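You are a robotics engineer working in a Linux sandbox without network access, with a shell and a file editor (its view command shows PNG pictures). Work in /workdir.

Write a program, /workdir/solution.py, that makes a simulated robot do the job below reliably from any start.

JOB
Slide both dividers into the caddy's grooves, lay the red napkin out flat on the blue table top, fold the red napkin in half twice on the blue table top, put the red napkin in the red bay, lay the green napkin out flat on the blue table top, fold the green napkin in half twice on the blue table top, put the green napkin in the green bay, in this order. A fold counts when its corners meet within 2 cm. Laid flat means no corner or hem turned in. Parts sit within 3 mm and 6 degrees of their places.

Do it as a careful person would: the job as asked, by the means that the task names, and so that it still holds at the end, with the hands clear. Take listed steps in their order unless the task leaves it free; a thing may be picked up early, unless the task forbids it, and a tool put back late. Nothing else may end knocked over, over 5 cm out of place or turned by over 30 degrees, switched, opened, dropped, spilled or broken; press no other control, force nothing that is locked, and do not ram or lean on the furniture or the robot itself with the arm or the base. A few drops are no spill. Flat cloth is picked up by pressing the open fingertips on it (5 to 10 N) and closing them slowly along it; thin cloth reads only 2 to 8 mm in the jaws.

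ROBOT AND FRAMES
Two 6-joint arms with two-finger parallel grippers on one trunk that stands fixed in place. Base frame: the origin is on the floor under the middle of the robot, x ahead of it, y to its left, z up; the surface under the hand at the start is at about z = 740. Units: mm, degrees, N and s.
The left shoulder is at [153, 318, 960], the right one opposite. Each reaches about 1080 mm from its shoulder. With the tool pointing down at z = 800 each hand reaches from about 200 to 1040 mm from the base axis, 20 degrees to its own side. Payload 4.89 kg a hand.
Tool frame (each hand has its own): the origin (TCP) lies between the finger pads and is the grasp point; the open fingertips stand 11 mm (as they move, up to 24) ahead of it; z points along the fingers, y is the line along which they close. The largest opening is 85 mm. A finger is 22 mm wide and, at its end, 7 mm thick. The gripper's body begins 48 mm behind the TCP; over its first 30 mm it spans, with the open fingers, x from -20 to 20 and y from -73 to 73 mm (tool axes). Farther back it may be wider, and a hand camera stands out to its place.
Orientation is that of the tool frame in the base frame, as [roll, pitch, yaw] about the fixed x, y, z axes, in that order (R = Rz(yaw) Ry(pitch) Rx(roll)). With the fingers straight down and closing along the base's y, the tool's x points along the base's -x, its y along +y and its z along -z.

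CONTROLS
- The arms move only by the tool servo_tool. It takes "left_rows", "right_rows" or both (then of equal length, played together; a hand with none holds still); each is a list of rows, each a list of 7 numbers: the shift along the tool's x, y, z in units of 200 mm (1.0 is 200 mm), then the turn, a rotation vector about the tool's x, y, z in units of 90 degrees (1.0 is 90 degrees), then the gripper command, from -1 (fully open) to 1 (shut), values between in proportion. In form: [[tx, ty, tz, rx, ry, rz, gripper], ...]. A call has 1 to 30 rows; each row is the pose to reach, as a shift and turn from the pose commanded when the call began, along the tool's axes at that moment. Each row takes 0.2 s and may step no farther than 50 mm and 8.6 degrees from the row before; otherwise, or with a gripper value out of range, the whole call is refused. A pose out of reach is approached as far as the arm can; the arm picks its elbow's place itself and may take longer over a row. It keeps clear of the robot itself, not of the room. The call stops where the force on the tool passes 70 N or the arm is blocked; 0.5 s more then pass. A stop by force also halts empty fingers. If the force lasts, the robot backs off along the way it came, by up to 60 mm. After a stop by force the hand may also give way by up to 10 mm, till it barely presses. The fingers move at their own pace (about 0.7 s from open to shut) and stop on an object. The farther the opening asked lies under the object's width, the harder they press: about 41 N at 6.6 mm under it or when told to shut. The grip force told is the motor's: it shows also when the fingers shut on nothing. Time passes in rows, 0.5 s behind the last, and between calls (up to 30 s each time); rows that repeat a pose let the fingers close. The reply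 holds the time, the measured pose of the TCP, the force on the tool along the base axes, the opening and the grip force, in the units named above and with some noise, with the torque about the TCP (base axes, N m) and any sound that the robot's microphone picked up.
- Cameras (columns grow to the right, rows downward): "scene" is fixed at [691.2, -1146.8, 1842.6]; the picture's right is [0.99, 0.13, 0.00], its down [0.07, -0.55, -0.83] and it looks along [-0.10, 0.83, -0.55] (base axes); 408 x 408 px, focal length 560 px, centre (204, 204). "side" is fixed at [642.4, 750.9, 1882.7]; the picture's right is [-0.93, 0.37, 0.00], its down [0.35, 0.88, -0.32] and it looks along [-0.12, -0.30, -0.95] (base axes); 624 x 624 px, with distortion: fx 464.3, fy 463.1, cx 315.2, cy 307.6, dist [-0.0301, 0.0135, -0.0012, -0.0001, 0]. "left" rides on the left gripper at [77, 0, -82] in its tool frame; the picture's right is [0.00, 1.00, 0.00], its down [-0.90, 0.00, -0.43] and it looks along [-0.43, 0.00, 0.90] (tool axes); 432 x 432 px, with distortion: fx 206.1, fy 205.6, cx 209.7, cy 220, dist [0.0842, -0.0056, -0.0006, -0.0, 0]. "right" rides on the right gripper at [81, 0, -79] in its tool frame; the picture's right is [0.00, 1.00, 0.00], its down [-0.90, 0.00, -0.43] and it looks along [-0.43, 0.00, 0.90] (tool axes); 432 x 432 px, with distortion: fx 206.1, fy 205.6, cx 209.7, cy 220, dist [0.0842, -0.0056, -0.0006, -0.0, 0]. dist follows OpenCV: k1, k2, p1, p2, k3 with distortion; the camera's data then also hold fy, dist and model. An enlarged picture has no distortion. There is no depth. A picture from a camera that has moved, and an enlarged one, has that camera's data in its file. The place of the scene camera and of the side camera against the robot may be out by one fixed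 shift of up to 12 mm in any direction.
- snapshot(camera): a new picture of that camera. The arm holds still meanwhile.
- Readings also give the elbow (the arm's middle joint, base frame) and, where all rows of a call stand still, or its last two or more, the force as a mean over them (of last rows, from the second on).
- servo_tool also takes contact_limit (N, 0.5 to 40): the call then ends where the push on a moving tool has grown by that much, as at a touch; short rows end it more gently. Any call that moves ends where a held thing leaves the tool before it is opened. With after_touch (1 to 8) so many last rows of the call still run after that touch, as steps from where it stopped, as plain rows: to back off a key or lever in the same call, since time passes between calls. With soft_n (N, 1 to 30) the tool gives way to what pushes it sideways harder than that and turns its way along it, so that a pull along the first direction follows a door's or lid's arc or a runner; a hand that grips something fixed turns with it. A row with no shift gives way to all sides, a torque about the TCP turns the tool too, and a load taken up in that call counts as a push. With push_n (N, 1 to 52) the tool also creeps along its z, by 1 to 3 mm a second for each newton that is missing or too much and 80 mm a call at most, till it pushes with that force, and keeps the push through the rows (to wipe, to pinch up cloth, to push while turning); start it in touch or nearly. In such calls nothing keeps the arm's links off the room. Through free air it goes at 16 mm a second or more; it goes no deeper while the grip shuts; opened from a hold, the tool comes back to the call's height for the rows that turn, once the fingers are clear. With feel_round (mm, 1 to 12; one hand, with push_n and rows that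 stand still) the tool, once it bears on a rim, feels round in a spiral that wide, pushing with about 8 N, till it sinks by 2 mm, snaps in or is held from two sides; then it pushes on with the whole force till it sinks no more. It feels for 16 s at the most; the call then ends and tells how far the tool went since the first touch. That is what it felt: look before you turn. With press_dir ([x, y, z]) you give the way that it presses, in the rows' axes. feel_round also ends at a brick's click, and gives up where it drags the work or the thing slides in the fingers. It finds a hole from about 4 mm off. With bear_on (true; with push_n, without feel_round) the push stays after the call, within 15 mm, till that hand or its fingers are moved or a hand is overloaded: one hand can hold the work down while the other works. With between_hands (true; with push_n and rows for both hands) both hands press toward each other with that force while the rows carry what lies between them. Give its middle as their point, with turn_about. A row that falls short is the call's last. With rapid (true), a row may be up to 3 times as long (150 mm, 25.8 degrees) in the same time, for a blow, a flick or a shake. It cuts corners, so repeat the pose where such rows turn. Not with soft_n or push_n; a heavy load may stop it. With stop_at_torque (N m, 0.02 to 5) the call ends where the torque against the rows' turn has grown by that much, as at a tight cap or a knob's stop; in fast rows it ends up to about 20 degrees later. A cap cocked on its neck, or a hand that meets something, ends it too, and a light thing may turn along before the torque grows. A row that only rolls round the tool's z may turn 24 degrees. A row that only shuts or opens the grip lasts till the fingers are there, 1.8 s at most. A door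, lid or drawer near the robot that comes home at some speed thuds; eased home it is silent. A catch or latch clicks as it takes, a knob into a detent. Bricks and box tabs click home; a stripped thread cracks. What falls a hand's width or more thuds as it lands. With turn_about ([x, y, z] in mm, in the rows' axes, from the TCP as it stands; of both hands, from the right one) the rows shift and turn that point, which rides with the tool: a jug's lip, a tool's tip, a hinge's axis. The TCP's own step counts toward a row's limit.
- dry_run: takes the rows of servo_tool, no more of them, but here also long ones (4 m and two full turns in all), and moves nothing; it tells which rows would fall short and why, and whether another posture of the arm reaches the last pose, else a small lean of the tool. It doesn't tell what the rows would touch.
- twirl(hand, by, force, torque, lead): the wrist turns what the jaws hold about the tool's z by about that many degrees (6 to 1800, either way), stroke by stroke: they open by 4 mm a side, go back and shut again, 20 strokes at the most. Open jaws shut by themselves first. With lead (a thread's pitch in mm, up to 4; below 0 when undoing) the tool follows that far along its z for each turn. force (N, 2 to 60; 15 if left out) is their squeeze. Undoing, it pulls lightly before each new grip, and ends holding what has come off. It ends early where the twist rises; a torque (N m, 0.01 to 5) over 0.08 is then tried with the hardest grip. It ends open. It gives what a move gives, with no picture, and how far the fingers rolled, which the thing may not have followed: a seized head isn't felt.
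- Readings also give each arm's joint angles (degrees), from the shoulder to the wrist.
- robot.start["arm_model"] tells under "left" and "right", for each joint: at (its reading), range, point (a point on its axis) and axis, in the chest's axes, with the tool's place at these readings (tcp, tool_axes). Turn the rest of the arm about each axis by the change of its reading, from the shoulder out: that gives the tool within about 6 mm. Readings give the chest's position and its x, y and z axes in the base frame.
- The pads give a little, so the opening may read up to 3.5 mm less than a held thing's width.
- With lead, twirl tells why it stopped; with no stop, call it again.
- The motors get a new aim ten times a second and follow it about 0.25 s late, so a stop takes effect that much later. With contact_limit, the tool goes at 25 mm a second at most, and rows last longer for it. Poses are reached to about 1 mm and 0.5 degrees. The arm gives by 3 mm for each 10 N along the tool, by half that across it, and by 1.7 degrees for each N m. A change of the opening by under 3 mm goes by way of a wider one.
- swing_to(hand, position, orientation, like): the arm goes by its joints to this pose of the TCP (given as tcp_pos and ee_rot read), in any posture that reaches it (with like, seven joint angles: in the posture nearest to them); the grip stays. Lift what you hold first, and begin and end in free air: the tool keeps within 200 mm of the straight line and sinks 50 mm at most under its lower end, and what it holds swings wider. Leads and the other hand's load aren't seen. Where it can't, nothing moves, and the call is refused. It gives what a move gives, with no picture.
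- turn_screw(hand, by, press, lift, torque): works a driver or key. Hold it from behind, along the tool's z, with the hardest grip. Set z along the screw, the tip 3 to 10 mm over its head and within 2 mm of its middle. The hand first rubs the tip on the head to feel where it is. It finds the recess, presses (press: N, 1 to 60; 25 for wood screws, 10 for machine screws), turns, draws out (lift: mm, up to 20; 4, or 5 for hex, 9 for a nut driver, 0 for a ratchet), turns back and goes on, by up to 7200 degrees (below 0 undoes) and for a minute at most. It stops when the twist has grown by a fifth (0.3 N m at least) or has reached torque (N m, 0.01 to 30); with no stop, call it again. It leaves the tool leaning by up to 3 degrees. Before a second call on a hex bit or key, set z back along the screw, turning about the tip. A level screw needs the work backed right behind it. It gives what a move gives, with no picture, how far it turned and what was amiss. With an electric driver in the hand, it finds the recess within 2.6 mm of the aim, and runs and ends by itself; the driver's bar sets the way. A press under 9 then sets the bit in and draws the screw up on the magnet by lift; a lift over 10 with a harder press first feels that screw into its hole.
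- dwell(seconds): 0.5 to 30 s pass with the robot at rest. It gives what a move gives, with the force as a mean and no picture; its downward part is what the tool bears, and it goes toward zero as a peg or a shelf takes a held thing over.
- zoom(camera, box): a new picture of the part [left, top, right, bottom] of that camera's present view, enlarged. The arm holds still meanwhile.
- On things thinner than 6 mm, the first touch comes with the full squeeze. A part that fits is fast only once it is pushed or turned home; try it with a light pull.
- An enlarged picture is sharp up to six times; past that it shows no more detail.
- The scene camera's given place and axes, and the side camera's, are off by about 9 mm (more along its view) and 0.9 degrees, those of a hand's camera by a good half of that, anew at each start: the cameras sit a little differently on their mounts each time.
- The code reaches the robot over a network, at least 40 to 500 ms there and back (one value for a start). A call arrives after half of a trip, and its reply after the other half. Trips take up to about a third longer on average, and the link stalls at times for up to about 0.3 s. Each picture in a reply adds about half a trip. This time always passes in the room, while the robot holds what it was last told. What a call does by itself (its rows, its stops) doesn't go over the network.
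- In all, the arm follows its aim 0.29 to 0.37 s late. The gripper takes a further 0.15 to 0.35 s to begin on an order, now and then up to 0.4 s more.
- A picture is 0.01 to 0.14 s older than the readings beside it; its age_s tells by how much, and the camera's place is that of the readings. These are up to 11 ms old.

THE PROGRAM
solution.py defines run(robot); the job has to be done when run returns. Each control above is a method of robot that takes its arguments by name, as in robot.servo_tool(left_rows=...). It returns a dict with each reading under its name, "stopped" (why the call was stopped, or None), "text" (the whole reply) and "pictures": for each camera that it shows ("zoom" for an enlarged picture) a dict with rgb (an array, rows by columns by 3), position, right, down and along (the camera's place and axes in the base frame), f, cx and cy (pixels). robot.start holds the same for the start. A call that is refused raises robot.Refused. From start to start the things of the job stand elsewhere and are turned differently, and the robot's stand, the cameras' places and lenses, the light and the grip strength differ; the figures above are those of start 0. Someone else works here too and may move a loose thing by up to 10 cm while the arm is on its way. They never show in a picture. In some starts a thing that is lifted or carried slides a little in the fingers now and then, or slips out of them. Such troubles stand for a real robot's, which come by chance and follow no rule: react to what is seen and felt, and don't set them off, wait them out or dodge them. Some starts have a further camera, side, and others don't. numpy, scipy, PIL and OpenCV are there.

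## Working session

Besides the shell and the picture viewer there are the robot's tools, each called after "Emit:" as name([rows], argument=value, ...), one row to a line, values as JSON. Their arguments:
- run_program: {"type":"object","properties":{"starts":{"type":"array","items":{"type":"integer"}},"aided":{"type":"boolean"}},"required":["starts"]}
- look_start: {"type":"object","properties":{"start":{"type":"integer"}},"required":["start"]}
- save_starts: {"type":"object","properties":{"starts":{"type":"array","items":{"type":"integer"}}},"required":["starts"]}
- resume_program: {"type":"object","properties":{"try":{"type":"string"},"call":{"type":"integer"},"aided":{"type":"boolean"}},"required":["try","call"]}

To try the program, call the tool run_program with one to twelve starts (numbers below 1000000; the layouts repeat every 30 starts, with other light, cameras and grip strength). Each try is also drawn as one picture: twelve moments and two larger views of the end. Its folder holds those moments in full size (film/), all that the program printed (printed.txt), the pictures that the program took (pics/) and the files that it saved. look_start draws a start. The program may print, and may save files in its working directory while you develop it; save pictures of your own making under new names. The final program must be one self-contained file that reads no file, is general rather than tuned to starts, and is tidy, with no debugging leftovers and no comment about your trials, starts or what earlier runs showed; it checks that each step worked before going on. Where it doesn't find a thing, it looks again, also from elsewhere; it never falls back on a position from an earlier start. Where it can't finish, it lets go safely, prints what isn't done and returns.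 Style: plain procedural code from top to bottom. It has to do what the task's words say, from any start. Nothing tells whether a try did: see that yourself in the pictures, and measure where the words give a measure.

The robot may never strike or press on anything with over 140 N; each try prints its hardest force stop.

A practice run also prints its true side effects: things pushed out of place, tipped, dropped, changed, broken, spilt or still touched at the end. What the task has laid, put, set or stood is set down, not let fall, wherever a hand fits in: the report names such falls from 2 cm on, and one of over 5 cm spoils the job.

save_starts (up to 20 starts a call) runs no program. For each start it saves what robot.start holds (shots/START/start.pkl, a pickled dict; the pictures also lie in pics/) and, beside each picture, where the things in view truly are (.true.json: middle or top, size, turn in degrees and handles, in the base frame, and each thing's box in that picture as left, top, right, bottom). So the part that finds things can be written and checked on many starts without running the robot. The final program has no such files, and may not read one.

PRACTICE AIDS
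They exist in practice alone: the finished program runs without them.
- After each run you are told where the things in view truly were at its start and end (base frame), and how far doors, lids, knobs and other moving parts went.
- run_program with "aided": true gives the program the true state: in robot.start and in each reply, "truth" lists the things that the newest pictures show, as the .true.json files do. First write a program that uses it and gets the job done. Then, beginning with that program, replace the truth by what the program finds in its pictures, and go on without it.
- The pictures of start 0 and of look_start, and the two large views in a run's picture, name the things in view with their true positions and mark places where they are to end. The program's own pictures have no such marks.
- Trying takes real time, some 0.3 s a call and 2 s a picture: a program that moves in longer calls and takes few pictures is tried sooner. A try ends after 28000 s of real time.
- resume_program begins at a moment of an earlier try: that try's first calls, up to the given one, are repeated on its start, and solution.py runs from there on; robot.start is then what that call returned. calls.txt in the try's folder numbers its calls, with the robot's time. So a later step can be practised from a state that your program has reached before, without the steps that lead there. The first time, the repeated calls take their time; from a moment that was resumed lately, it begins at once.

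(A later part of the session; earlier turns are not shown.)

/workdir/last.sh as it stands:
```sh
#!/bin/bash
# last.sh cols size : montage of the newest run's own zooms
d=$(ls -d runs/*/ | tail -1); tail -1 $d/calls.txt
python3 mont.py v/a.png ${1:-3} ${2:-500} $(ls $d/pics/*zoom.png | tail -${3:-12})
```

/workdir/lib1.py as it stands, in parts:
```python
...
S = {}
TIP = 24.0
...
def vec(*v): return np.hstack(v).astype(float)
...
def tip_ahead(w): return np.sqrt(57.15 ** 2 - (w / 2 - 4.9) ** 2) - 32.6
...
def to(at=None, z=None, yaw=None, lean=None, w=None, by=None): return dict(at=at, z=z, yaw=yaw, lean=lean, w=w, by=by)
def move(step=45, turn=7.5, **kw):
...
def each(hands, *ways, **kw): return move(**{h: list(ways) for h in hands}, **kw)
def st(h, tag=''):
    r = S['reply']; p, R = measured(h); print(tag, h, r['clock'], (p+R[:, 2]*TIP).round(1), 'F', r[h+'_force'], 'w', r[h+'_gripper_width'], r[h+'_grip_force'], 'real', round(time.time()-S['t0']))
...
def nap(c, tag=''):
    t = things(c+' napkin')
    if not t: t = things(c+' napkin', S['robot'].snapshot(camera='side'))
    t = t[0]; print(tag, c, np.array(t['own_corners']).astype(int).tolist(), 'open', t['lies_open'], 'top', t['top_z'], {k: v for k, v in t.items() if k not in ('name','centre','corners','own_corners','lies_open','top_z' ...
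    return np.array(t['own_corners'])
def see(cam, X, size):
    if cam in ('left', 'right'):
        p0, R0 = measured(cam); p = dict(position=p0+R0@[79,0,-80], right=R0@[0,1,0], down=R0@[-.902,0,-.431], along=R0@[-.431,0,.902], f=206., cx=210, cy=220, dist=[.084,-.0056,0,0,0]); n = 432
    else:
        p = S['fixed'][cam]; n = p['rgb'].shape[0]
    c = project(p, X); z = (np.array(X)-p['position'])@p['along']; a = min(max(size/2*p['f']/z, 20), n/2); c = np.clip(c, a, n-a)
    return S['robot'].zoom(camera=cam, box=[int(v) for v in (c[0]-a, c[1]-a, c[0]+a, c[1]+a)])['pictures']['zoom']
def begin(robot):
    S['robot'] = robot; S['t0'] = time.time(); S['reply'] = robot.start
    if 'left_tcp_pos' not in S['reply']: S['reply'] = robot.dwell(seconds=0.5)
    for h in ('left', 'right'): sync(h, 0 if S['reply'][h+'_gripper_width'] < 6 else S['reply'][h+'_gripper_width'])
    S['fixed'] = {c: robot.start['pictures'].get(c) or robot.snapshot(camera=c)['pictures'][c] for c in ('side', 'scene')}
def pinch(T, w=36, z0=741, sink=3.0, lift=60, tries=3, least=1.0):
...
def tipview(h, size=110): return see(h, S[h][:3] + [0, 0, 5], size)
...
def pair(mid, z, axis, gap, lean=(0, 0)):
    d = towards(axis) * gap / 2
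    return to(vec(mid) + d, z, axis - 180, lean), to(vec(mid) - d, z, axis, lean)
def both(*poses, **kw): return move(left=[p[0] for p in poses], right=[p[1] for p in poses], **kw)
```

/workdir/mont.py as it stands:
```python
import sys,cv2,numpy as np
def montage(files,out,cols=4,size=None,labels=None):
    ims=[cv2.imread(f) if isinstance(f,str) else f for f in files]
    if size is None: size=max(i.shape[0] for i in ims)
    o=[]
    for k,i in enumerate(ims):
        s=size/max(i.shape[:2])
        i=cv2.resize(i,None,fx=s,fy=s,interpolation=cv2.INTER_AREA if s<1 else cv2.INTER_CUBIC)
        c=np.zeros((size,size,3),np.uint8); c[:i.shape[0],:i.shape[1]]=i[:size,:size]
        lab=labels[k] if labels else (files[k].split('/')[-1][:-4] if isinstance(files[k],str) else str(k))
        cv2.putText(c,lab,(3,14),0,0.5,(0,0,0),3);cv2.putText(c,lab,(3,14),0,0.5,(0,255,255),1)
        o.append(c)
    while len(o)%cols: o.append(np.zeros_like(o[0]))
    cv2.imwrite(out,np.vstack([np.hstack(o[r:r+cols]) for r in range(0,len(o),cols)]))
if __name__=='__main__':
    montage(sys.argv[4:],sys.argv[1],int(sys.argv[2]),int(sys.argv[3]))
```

View /workdir/v/a.png

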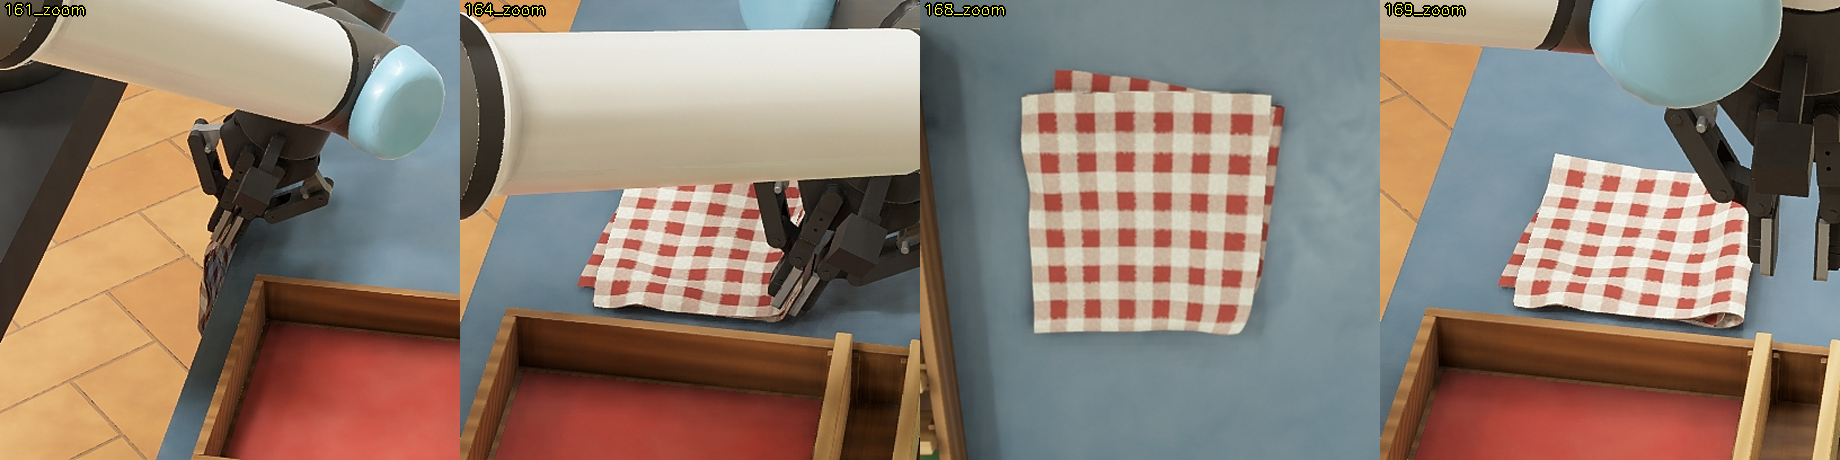

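```bash
cd /workdir
cat > e.py <<'E'
def run(robot):
    begin(robot); col = 'red'; H = ('left', 'right')
    gap = 125
    move(left=[to((539, 420), 900, -90)], right=[to((539, 150), 900, 90)])
    pinch({'left': ((539, 351), -90), 'right': ((539, 226), 90)}, w=52, least=1.2, sink=3); nap(col)
    for h in H: tipview(h)
    each(H, to(by=(0, 0, 145)), step=20); st('left'); st('right'); nap(col)
    for h in H: tipview(h)
    both(*[pair(vec(539, 288) + (vec(463, 175) - vec(539, 288)) * k / 9, 890, 90 + 10 * k, gap) for k in range(1, 10)])
    both(pair((463, 160), 876, 180, gap), pair((463, 110), 860, 180, gap), pair((463, 70), 815, 180, gap), pair((463, 40), 770, 180, gap), pair((463, 15), 756, 180, gap), pair((463, -8), 753, 180, gap), step=12); st('left'); st('right'); nap(col)
    see('scene', (463, 45, 750), 300)
    each(H, to(w=14), to(), to(by=(0, -8, 10)), to(by=(0, -14, 8)), to(by=(0, 0, 80)), step=8)
    move(right=[to((700, -150), 1000, lean=(0, 0))])
    move(left=[to((480, 45), 1000, w=85)]); see('left', (463, 45, 746), 260); nap(col)
    see('scene', (463, 45, 750), 300)
E
cat lib1.py per0.py e.py > solution.py
```

```text
(no output)
```

Emit:
resume_program(try="runs/025_start0", call=128, aided=true)

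```text
start 0: the program ran to its end; ended at 263 s after 20 calls; force stops 0; side effects: none; picture: runs/026_start0/film.png
truly, at the start (base frame, mm): divider middle [576.0, 360.0, 766.0], turned -58.0 degrees; divider middle [692.0, 323.0, 766.0], turned -92.0 degrees; red napkin middle [475.0, 701.0, 759.0], its own corners [[462.0, 781.0, 741.0], [390.0, 681.0, 764.0], [434.0, 593.0, 741.0], [567.0, 773.0, 741.0]], 31% lying open; blue table top top [608.0, 380.0, 740.0], turned -90.0 degrees; red bay top [463.0, 45.0, 746.0], turned -90.0 degrees; green napkin middle [695.0, 690.0, 757.0], its own corners [[692.0, 796.0, 759.0], [682.0, 703.0, 741.0], [690.0, 562.0, 741.0], [730.0, 737.0, 741.0]], 25% lying open; green bay top [715.0, 45.0, 746.0], turned -90.0 degrees; table caddy middle [589.0, 45.0, 762.0], turned -90.0 degrees
truly, at the end (base frame, mm): divider middle [567.0, 45.0, 772.0], turned -90.0 degrees; divider middle [612.0, 46.0, 772.0], turned -90.0 degrees; red napkin middle [472.0, 137.0, 765.0], its own corners [[546.0, 164.0, 742.0], [537.0, 192.0, 741.0], [528.0, 200.0, 741.0], [538.0, 172.0, 741.0]], 20% lying open; blue table top top [608.0, 380.0, 740.0], turned -90.0 degrees; red bay top [463.0, 45.0, 746.0], turned -90.0 degrees; green napkin middle [695.0, 690.0, 757.0], its own corners [[692.0, 796.0, 759.0], [682.0, 703.0, 741.0], [690.0, 562.0, 741.0], [730.0, 737.0, 741.0]], 25% lying open; green bay top [715.0, 45.0, 746.0], turned -90.0 degrees; light switch rocker middle [884.0, -200.0, 1143.0], turned to 7.0 degrees (shut -7.0, open 7.0); table caddy middle [589.0, 45.0, 762.0], turned -90.0 degrees
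truly, parts that move: light switch rocker turns from -7 (shut) to 7 (open) degrees: 7 at the start, 7 to 7 on the way, 7 at the end
down left 235.2 [541.3 351.6 738.4] F [-0.8, -0.5, 7.8] w 52.9 1.8 real 15
down right 235.2 [539.8 227.9 739.3] F [1.2, 1.0, 4.7] w 52.9 1.3 real 15
   text 8 8.1 stops so far: 1, the hardest at 70 N
shut left 243.3 [542.  351.4 742.4] F [-0.3, 0.1, 6.4] w 5.0 3.8 real 72
shut right 243.3 [540.4 228.  743.2] F [0.5, 1.3, 7.8] w 6.7 6.2 real 72
again left 245.4 [542.1 351.  742.9] F [0.6, -1.3, 0.4] w 2.2 40.2 real 85
again right 245.4 [540.8 228.1 743.7] F [0.5, -0.5, 1.0] w 3.4 40.4 real 85
 red [[423, 212, 741], [416, 222, 741], [402, 236, 741], [418, 218, 741]] open 0.25 top 762.0 
 left 248.2 [540.1 351.7 884.3] F [0.4, -0.7, -0.3] w 2.2 40.8 real 105
 right 248.2 [539.1 226.6 884.6] F [-0.5, 0.9, 0.6] w 3.4 40.9 real 105
 red [[524, 209, 769], [530, 214, 746], [513, 222, 741], [533, 216, 762]] open 0.06 top 903.0 
   text 23 1.9 left hand out of reach, approached as far as the arm can: row 6 (row 6: the arm would meet the other arm; short by 12.0 mm and 0.0 degrees) | stops so far: 1, the hardest at 70 N
  off left 180.65046360305857
  off right 169.43633022465988
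 left 254.6 [401.8 132.7 866.3] F [0.2, -0.1, 0.3] w 2.2 40.8 real 139
 right 254.6 [525.1 120.1 863.9] F [0.0, 0.9, -0.5] w 2.7 40.5 real 139
 red [[544, 164, 759], [538, 182, 742], [530, 192, 741], [537, 168, 754]] open 0.12 top 880.0 
 red [[546, 164, 742], [537, 192, 741], [528, 200, 741], [538, 172, 741]] open 0.2 top 793.0
```

```bash
cd /workdir && ./last.sh 4 440 7
```

```text
148 263.0 s zoom
```

View /workdir/v/a.png

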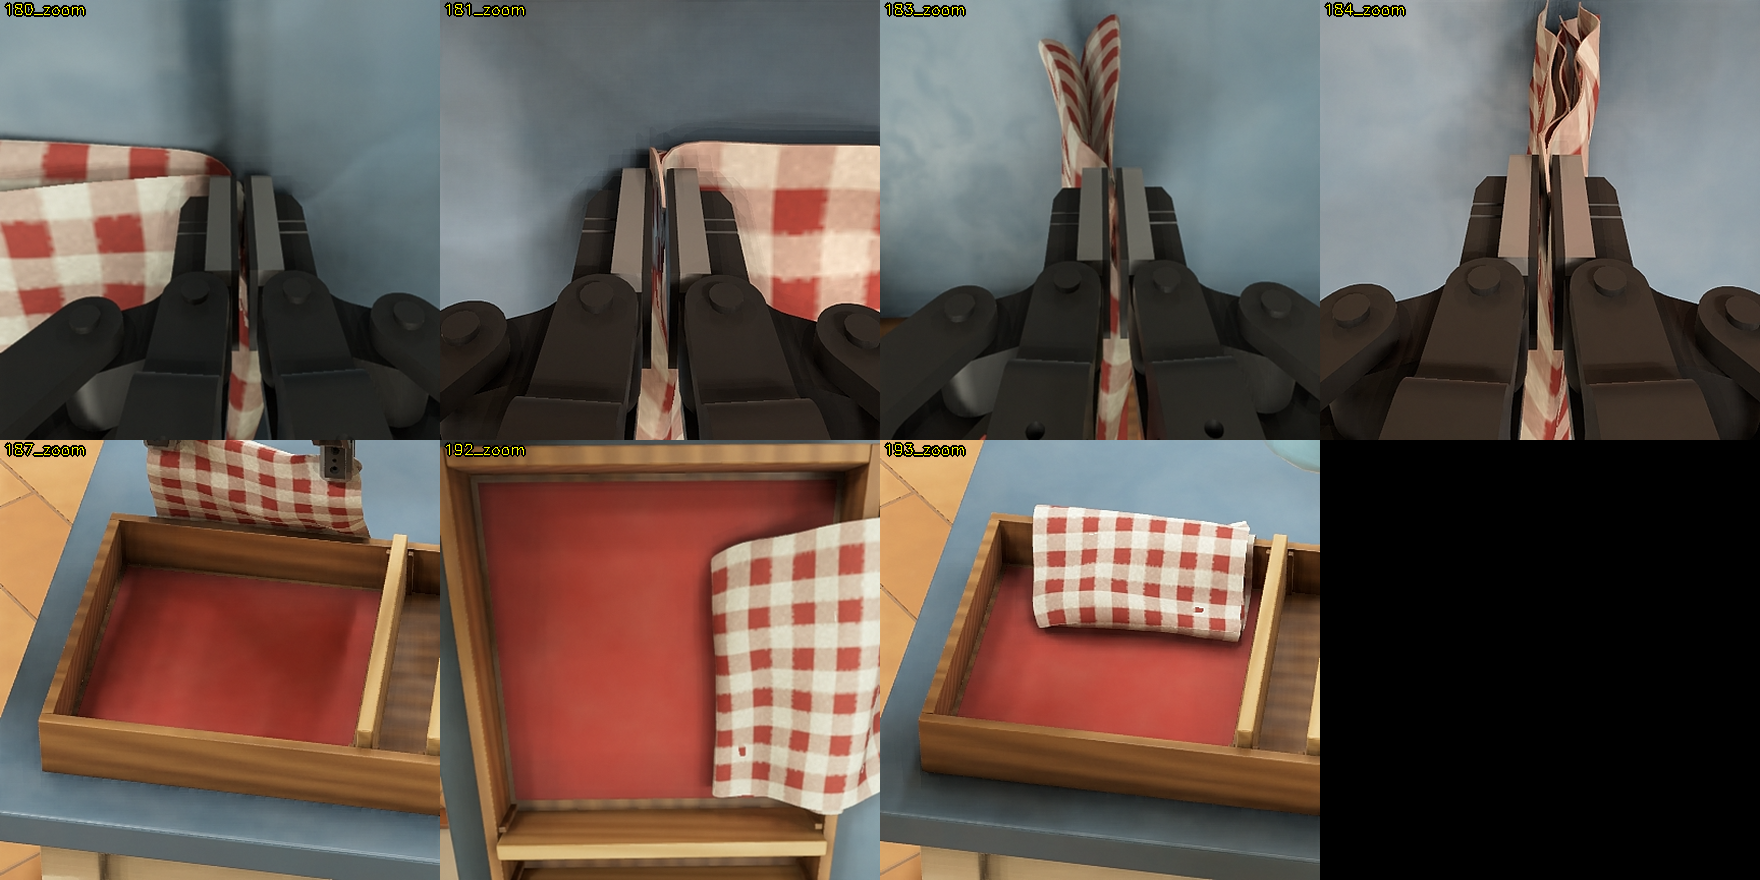

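```bash
cd /workdir && sed -n 117,129p runs/025_start0/calls.txt | tr '\n' ';'
cat > e.py <<'E'
def run(robot):
    begin(robot); col = 'red'; H = ('left', 'right')
    for h in H: S[h][6] = 0
    gap = 127
    both(pair((526, 290), 747, 90, gap), step=15); nap(col)
    each(H, to(w=24), to(), to(by=(3, 0, 60)), step=12); nap(col)
    for h in H: tipview(h, 160)
    robot.dwell(seconds=2); nap(col); see('scene', (480, 290, 750), 300)
    each(H, to(w=44, by=(4, 0, 0)), to(z=747 + tip_ahead(44) - TIP), step=15)
    each(H, *[to(w=v, z=747 + tip_ahead(v) - TIP) for v in (33, 22, 11, 0)]); st('left'); st('right'); nap(col)
    weak = [h for h in H if S['reply'][h + '_grip_force'] < 20]
    if weak: each(weak, to(w=4), to(w=0)); st('left'); st('right')
    each(H, to(by=(0, 0, 190)), step=20); st('left'); st('right'); nap(col)
    both(pair((589, 45), 940, 90, gap), step=30)
    both(pair((587, 45), 895, 90, gap), pair((540, 45), 885, 90, gap), pair((490, 45), 835, 90, gap), pair((465, 45), 785, 90, gap), pair((440, 45), 760, 90, gap, (10, 0)), pair((415, 45), 756, 90, gap, (25, 0)), step=12); st('left'); st('right'); nap(col)
    see('scene', (463, 45, 750), 300)
    each(H, to(w=14), to(), to(by=(-12, 0, 14)), to(by=(-14, 0, 25)), to(by=(0, 0, 80)), step=8)
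    move(right=[to((600, -200), 1000, lean=(0, 0))], left=[to((480, 100), 1000, lean=(0, 0))])
    move(left=[to((480, 45), 1000, 0, w=85)]); see('left', (463, 45, 746), 260); nap(col)
    see('scene', (463, 45, 750), 300)
E
cat lib1.py per0.py e.py > solution.py
```

```text
117 207.7 s snapshot;118 207.8 s snapshot;119 212.1 s servo_tool;120 215.0 s servo_tool;121 215.1 s zoom;122 218.8 s servo_tool;123 218.9 s zoom;124 222.8 s servo_tool;125 225.1 s servo_tool;126 228.4 s servo_tool;127 228.5 s zoom;128 228.7 s zoom;
```

Emit:
resume_program(try="runs/025_start0", call=123, aided=true)

```text
start 0: the program ran to its end; ended at 263 s after 19 calls; force stops 0; side effects: none; picture: runs/027_start0/film.png
truly, at the start (base frame, mm): divider middle [576.0, 360.0, 766.0], turned -58.0 degrees; divider middle [692.0, 323.0, 766.0], turned -92.0 degrees; red napkin middle [475.0, 701.0, 759.0], its own corners [[462.0, 781.0, 741.0], [390.0, 681.0, 764.0], [434.0, 593.0, 741.0], [567.0, 773.0, 741.0]], 31% lying open; blue table top top [608.0, 380.0, 740.0], turned -90.0 degrees; red bay top [463.0, 45.0, 746.0], turned -90.0 degrees; green napkin middle [695.0, 690.0, 757.0], its own corners [[692.0, 796.0, 759.0], [682.0, 703.0, 741.0], [690.0, 562.0, 741.0], [730.0, 737.0, 741.0]], 25% lying open; green bay top [715.0, 45.0, 746.0], turned -90.0 degrees; table caddy middle [589.0, 45.0, 762.0], turned -90.0 degrees
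truly, at the end (base frame, mm): divider middle [567.0, 45.0, 772.0], turned -90.0 degrees; divider middle [611.0, 46.0, 772.0], turned -90.0 degrees; red napkin middle [466.0, 43.0, 750.0], its own corners [[514.0, -45.0, 748.0], [553.0, -15.0, 749.0], [561.0, -6.0, 753.0], [536.0, -24.0, 749.0]], 29% lying open; blue table top top [608.0, 380.0, 740.0], turned -90.0 degrees; red bay top [463.0, 45.0, 746.0], turned -90.0 degrees; green napkin middle [695.0, 690.0, 757.0], its own corners [[692.0, 796.0, 759.0], [682.0, 703.0, 741.0], [690.0, 562.0, 741.0], [730.0, 737.0, 741.0]], 25% lying open; green bay top [715.0, 44.0, 746.0], turned -90.0 degrees; table caddy middle [589.0, 45.0, 762.0], turned -90.0 degrees; light switch rocker middle [884.0, -200.0, 1143.0], turned to 7.0 degrees (shut -7.0, open 7.0)
truly, parts that move: light switch rocker turns from -7 (shut) to 7 (open) degrees: 7 at the start, 7 to 7 on the way, 7 at the end
 red [[408, 214, 741], [409, 221, 741], [393, 235, 741], [407, 217, 741]] open 0.23 top 774.0 
 red [[407, 213, 741], [408, 220, 741], [392, 234, 741], [406, 216, 741]] open 0.26 top 771.0 
 red [[407, 213, 741], [408, 220, 741], [392, 234, 741], [406, 216, 741]] open 0.26 top 771.0 
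   text 6 4.8 stops so far: 1, the hardest at 70 N
   text 4 12.5 stops so far: 1, the hardest at 70 N
 left 240.6 [533.8 353.7 747.6] F [-0.5, -0.4, 0.3] w 2.5 41.3 real 73
 right 240.6 [533.1 226.6 747. ] F [0.2, 0.5, 0.1] w 2.7 40.3 real 73
 red [[433, 196, 741], [407, 223, 741], [393, 236, 741], [416, 211, 741]] open 0.26 top 772.0 
 left 243.3 [533.8 353.4 938. ] F [0.5, -0.4, 0.1] w 2.5 40.4 real 84
 right 243.3 [532.4 225.9 936.7] F [0.4, 0.3, -0.3] w 2.7 40.8 real 84
 red [[527, 201, 830], [536, 232, 794], [537, 244, 784], [539, 225, 812]] open 0.06 top 962.0 
 left 251.9 [414.9 109.1 758.1] F [1.1, -0.7, 3.2] w 2.5 41.0 real 122
 right 251.9 [414.9 -18.7 757.2] F [1.3, -0.3, 3.1] w 2.7 40.5 real 122
 red [[515, -45, 748], [553, -14, 750], [562, -5, 754], [537, -24, 749]] open 0.27 top 780.0 
 red [[514, -45, 748], [553, -15, 749], [561, -6, 753], [536, -24, 749]] open 0.29 top 764.0
```

```bash
cd /workdir && ./last.sh 3 500 6
```

```text
142 262.7 s zoom
```

View /workdir/v/a.png

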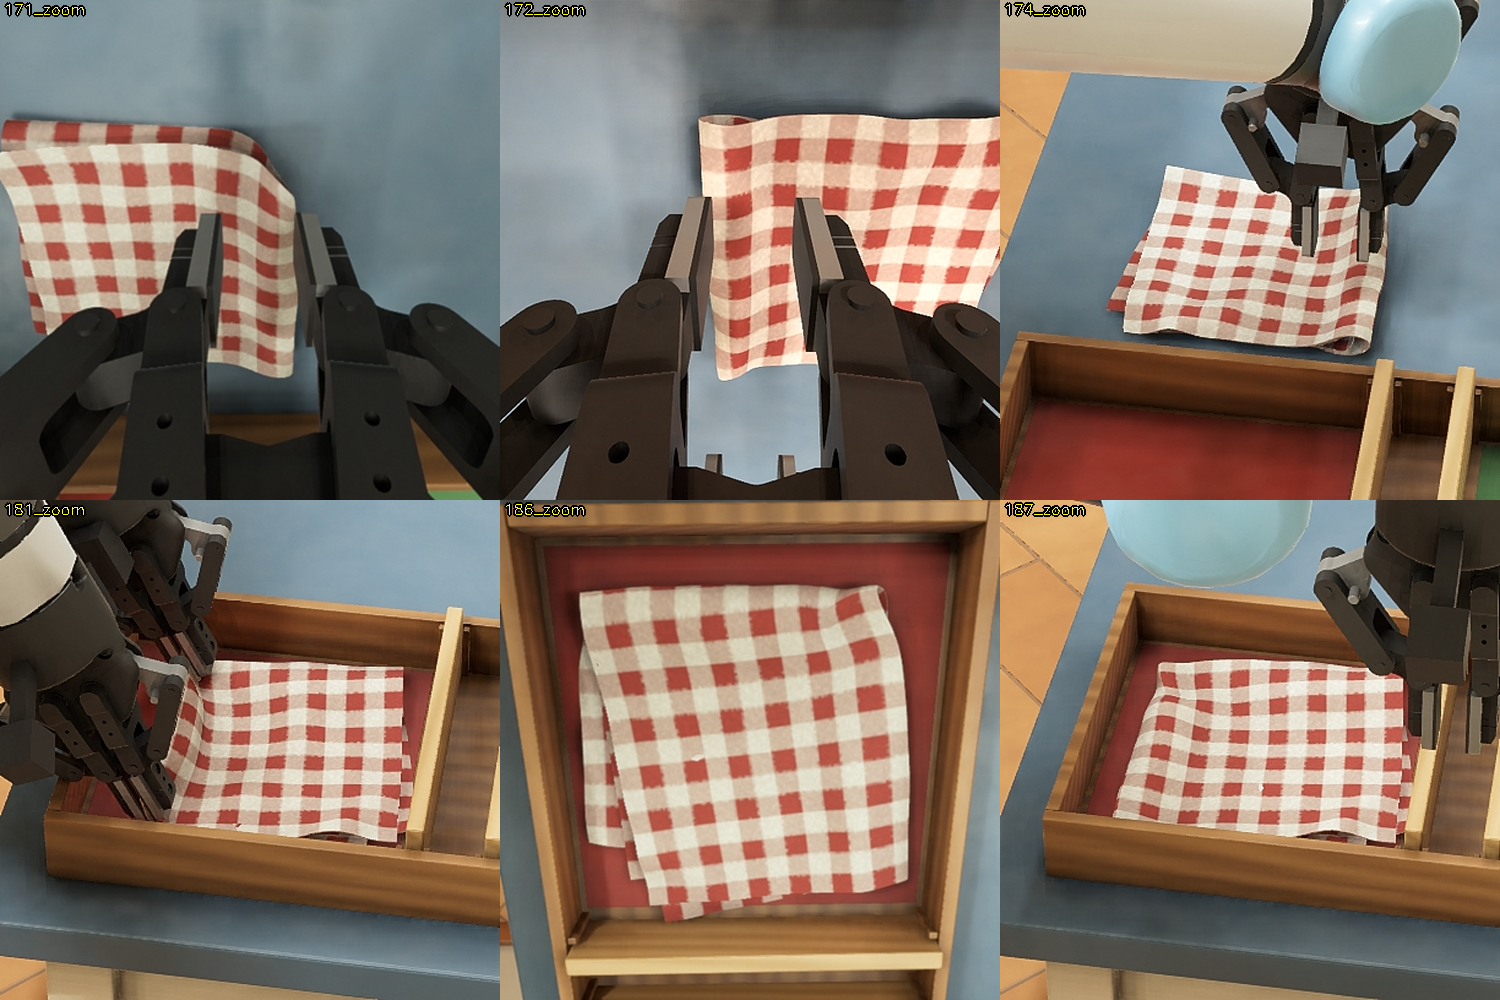

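```bash
cd /workdir && sed -n 124,143p runs/027_start0/calls.txt | tr '\n' ';'; cat > e.py <<'E'
def run(robot):
    begin(robot); col = 'red'; H = ('left', 'right')
    gap = 127; L = 42; ax = vec(np.sin(np.radians(L)), np.cos(np.radians(L))); nr = vec(-ax[1], ax[0])
    def at(w, back=0):
        low = vec(529, 741 + 7 * ax[0] + 1.5) + ax * back
        c = low + nr * w / 2 + ax * (tip_ahead(w) - TIP)
        p = pair((c[0], 290), c[1], 90, gap, (-L, 0))
        for q in p: q['w'] = w
        return p
    both(pair((560, 290), 830, 90, gap, (-20, 0)), at(36, 50))
    tipview('right')
    both(at(36, 20), step=10); tipview('right')
    both(at(36), step=6); tipview('right'); st('left'); st('right'); nap(col)
    for ws in ((30, 24), (18, 12), (6, 0)):
        both(*[at(w) for w in ws]); tipview('right'); st('left'); st('right'); nap(col)
    weak = [h for h in H if S['reply'][h + '_grip_force'] < 20]
    if weak: each(weak, to(w=4), to(w=0)); st('left'); st('right')
    both(pair((520, 290), 920, 90, gap), step=15); st('left'); st('right'); nap(col); tipview('right')
E
cat lib1.py per0.py e.py > solution.py
```

```text
124 219.0 s snapshot;125 219.1 s snapshot;126 220.6 s servo_tool;127 223.3 s servo_tool;128 223.4 s zoom;129 223.5 s zoom;130 226.1 s dwell;131 226.2 s zoom;132 228.1 s servo_tool;133 240.6 s servo_tool;134 243.3 s servo_tool;135 246.0 s servo_tool;136 251.9 s servo_tool;137 251.9 s zoom;138 257.3 s servo_tool;139 259.4 s servo_tool;140 262.5 s servo_tool;141 262.6 s zoom;142 262.7 s zoom;
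```

```bash
cd /workdir; ls
```

```text
dv.py
e.py
kin.py
last.sh
lib0.py
lib1.py
mont.py
per0.py
pics
runs
shots
solution.py
start0
t1.py
tab.py
v
```

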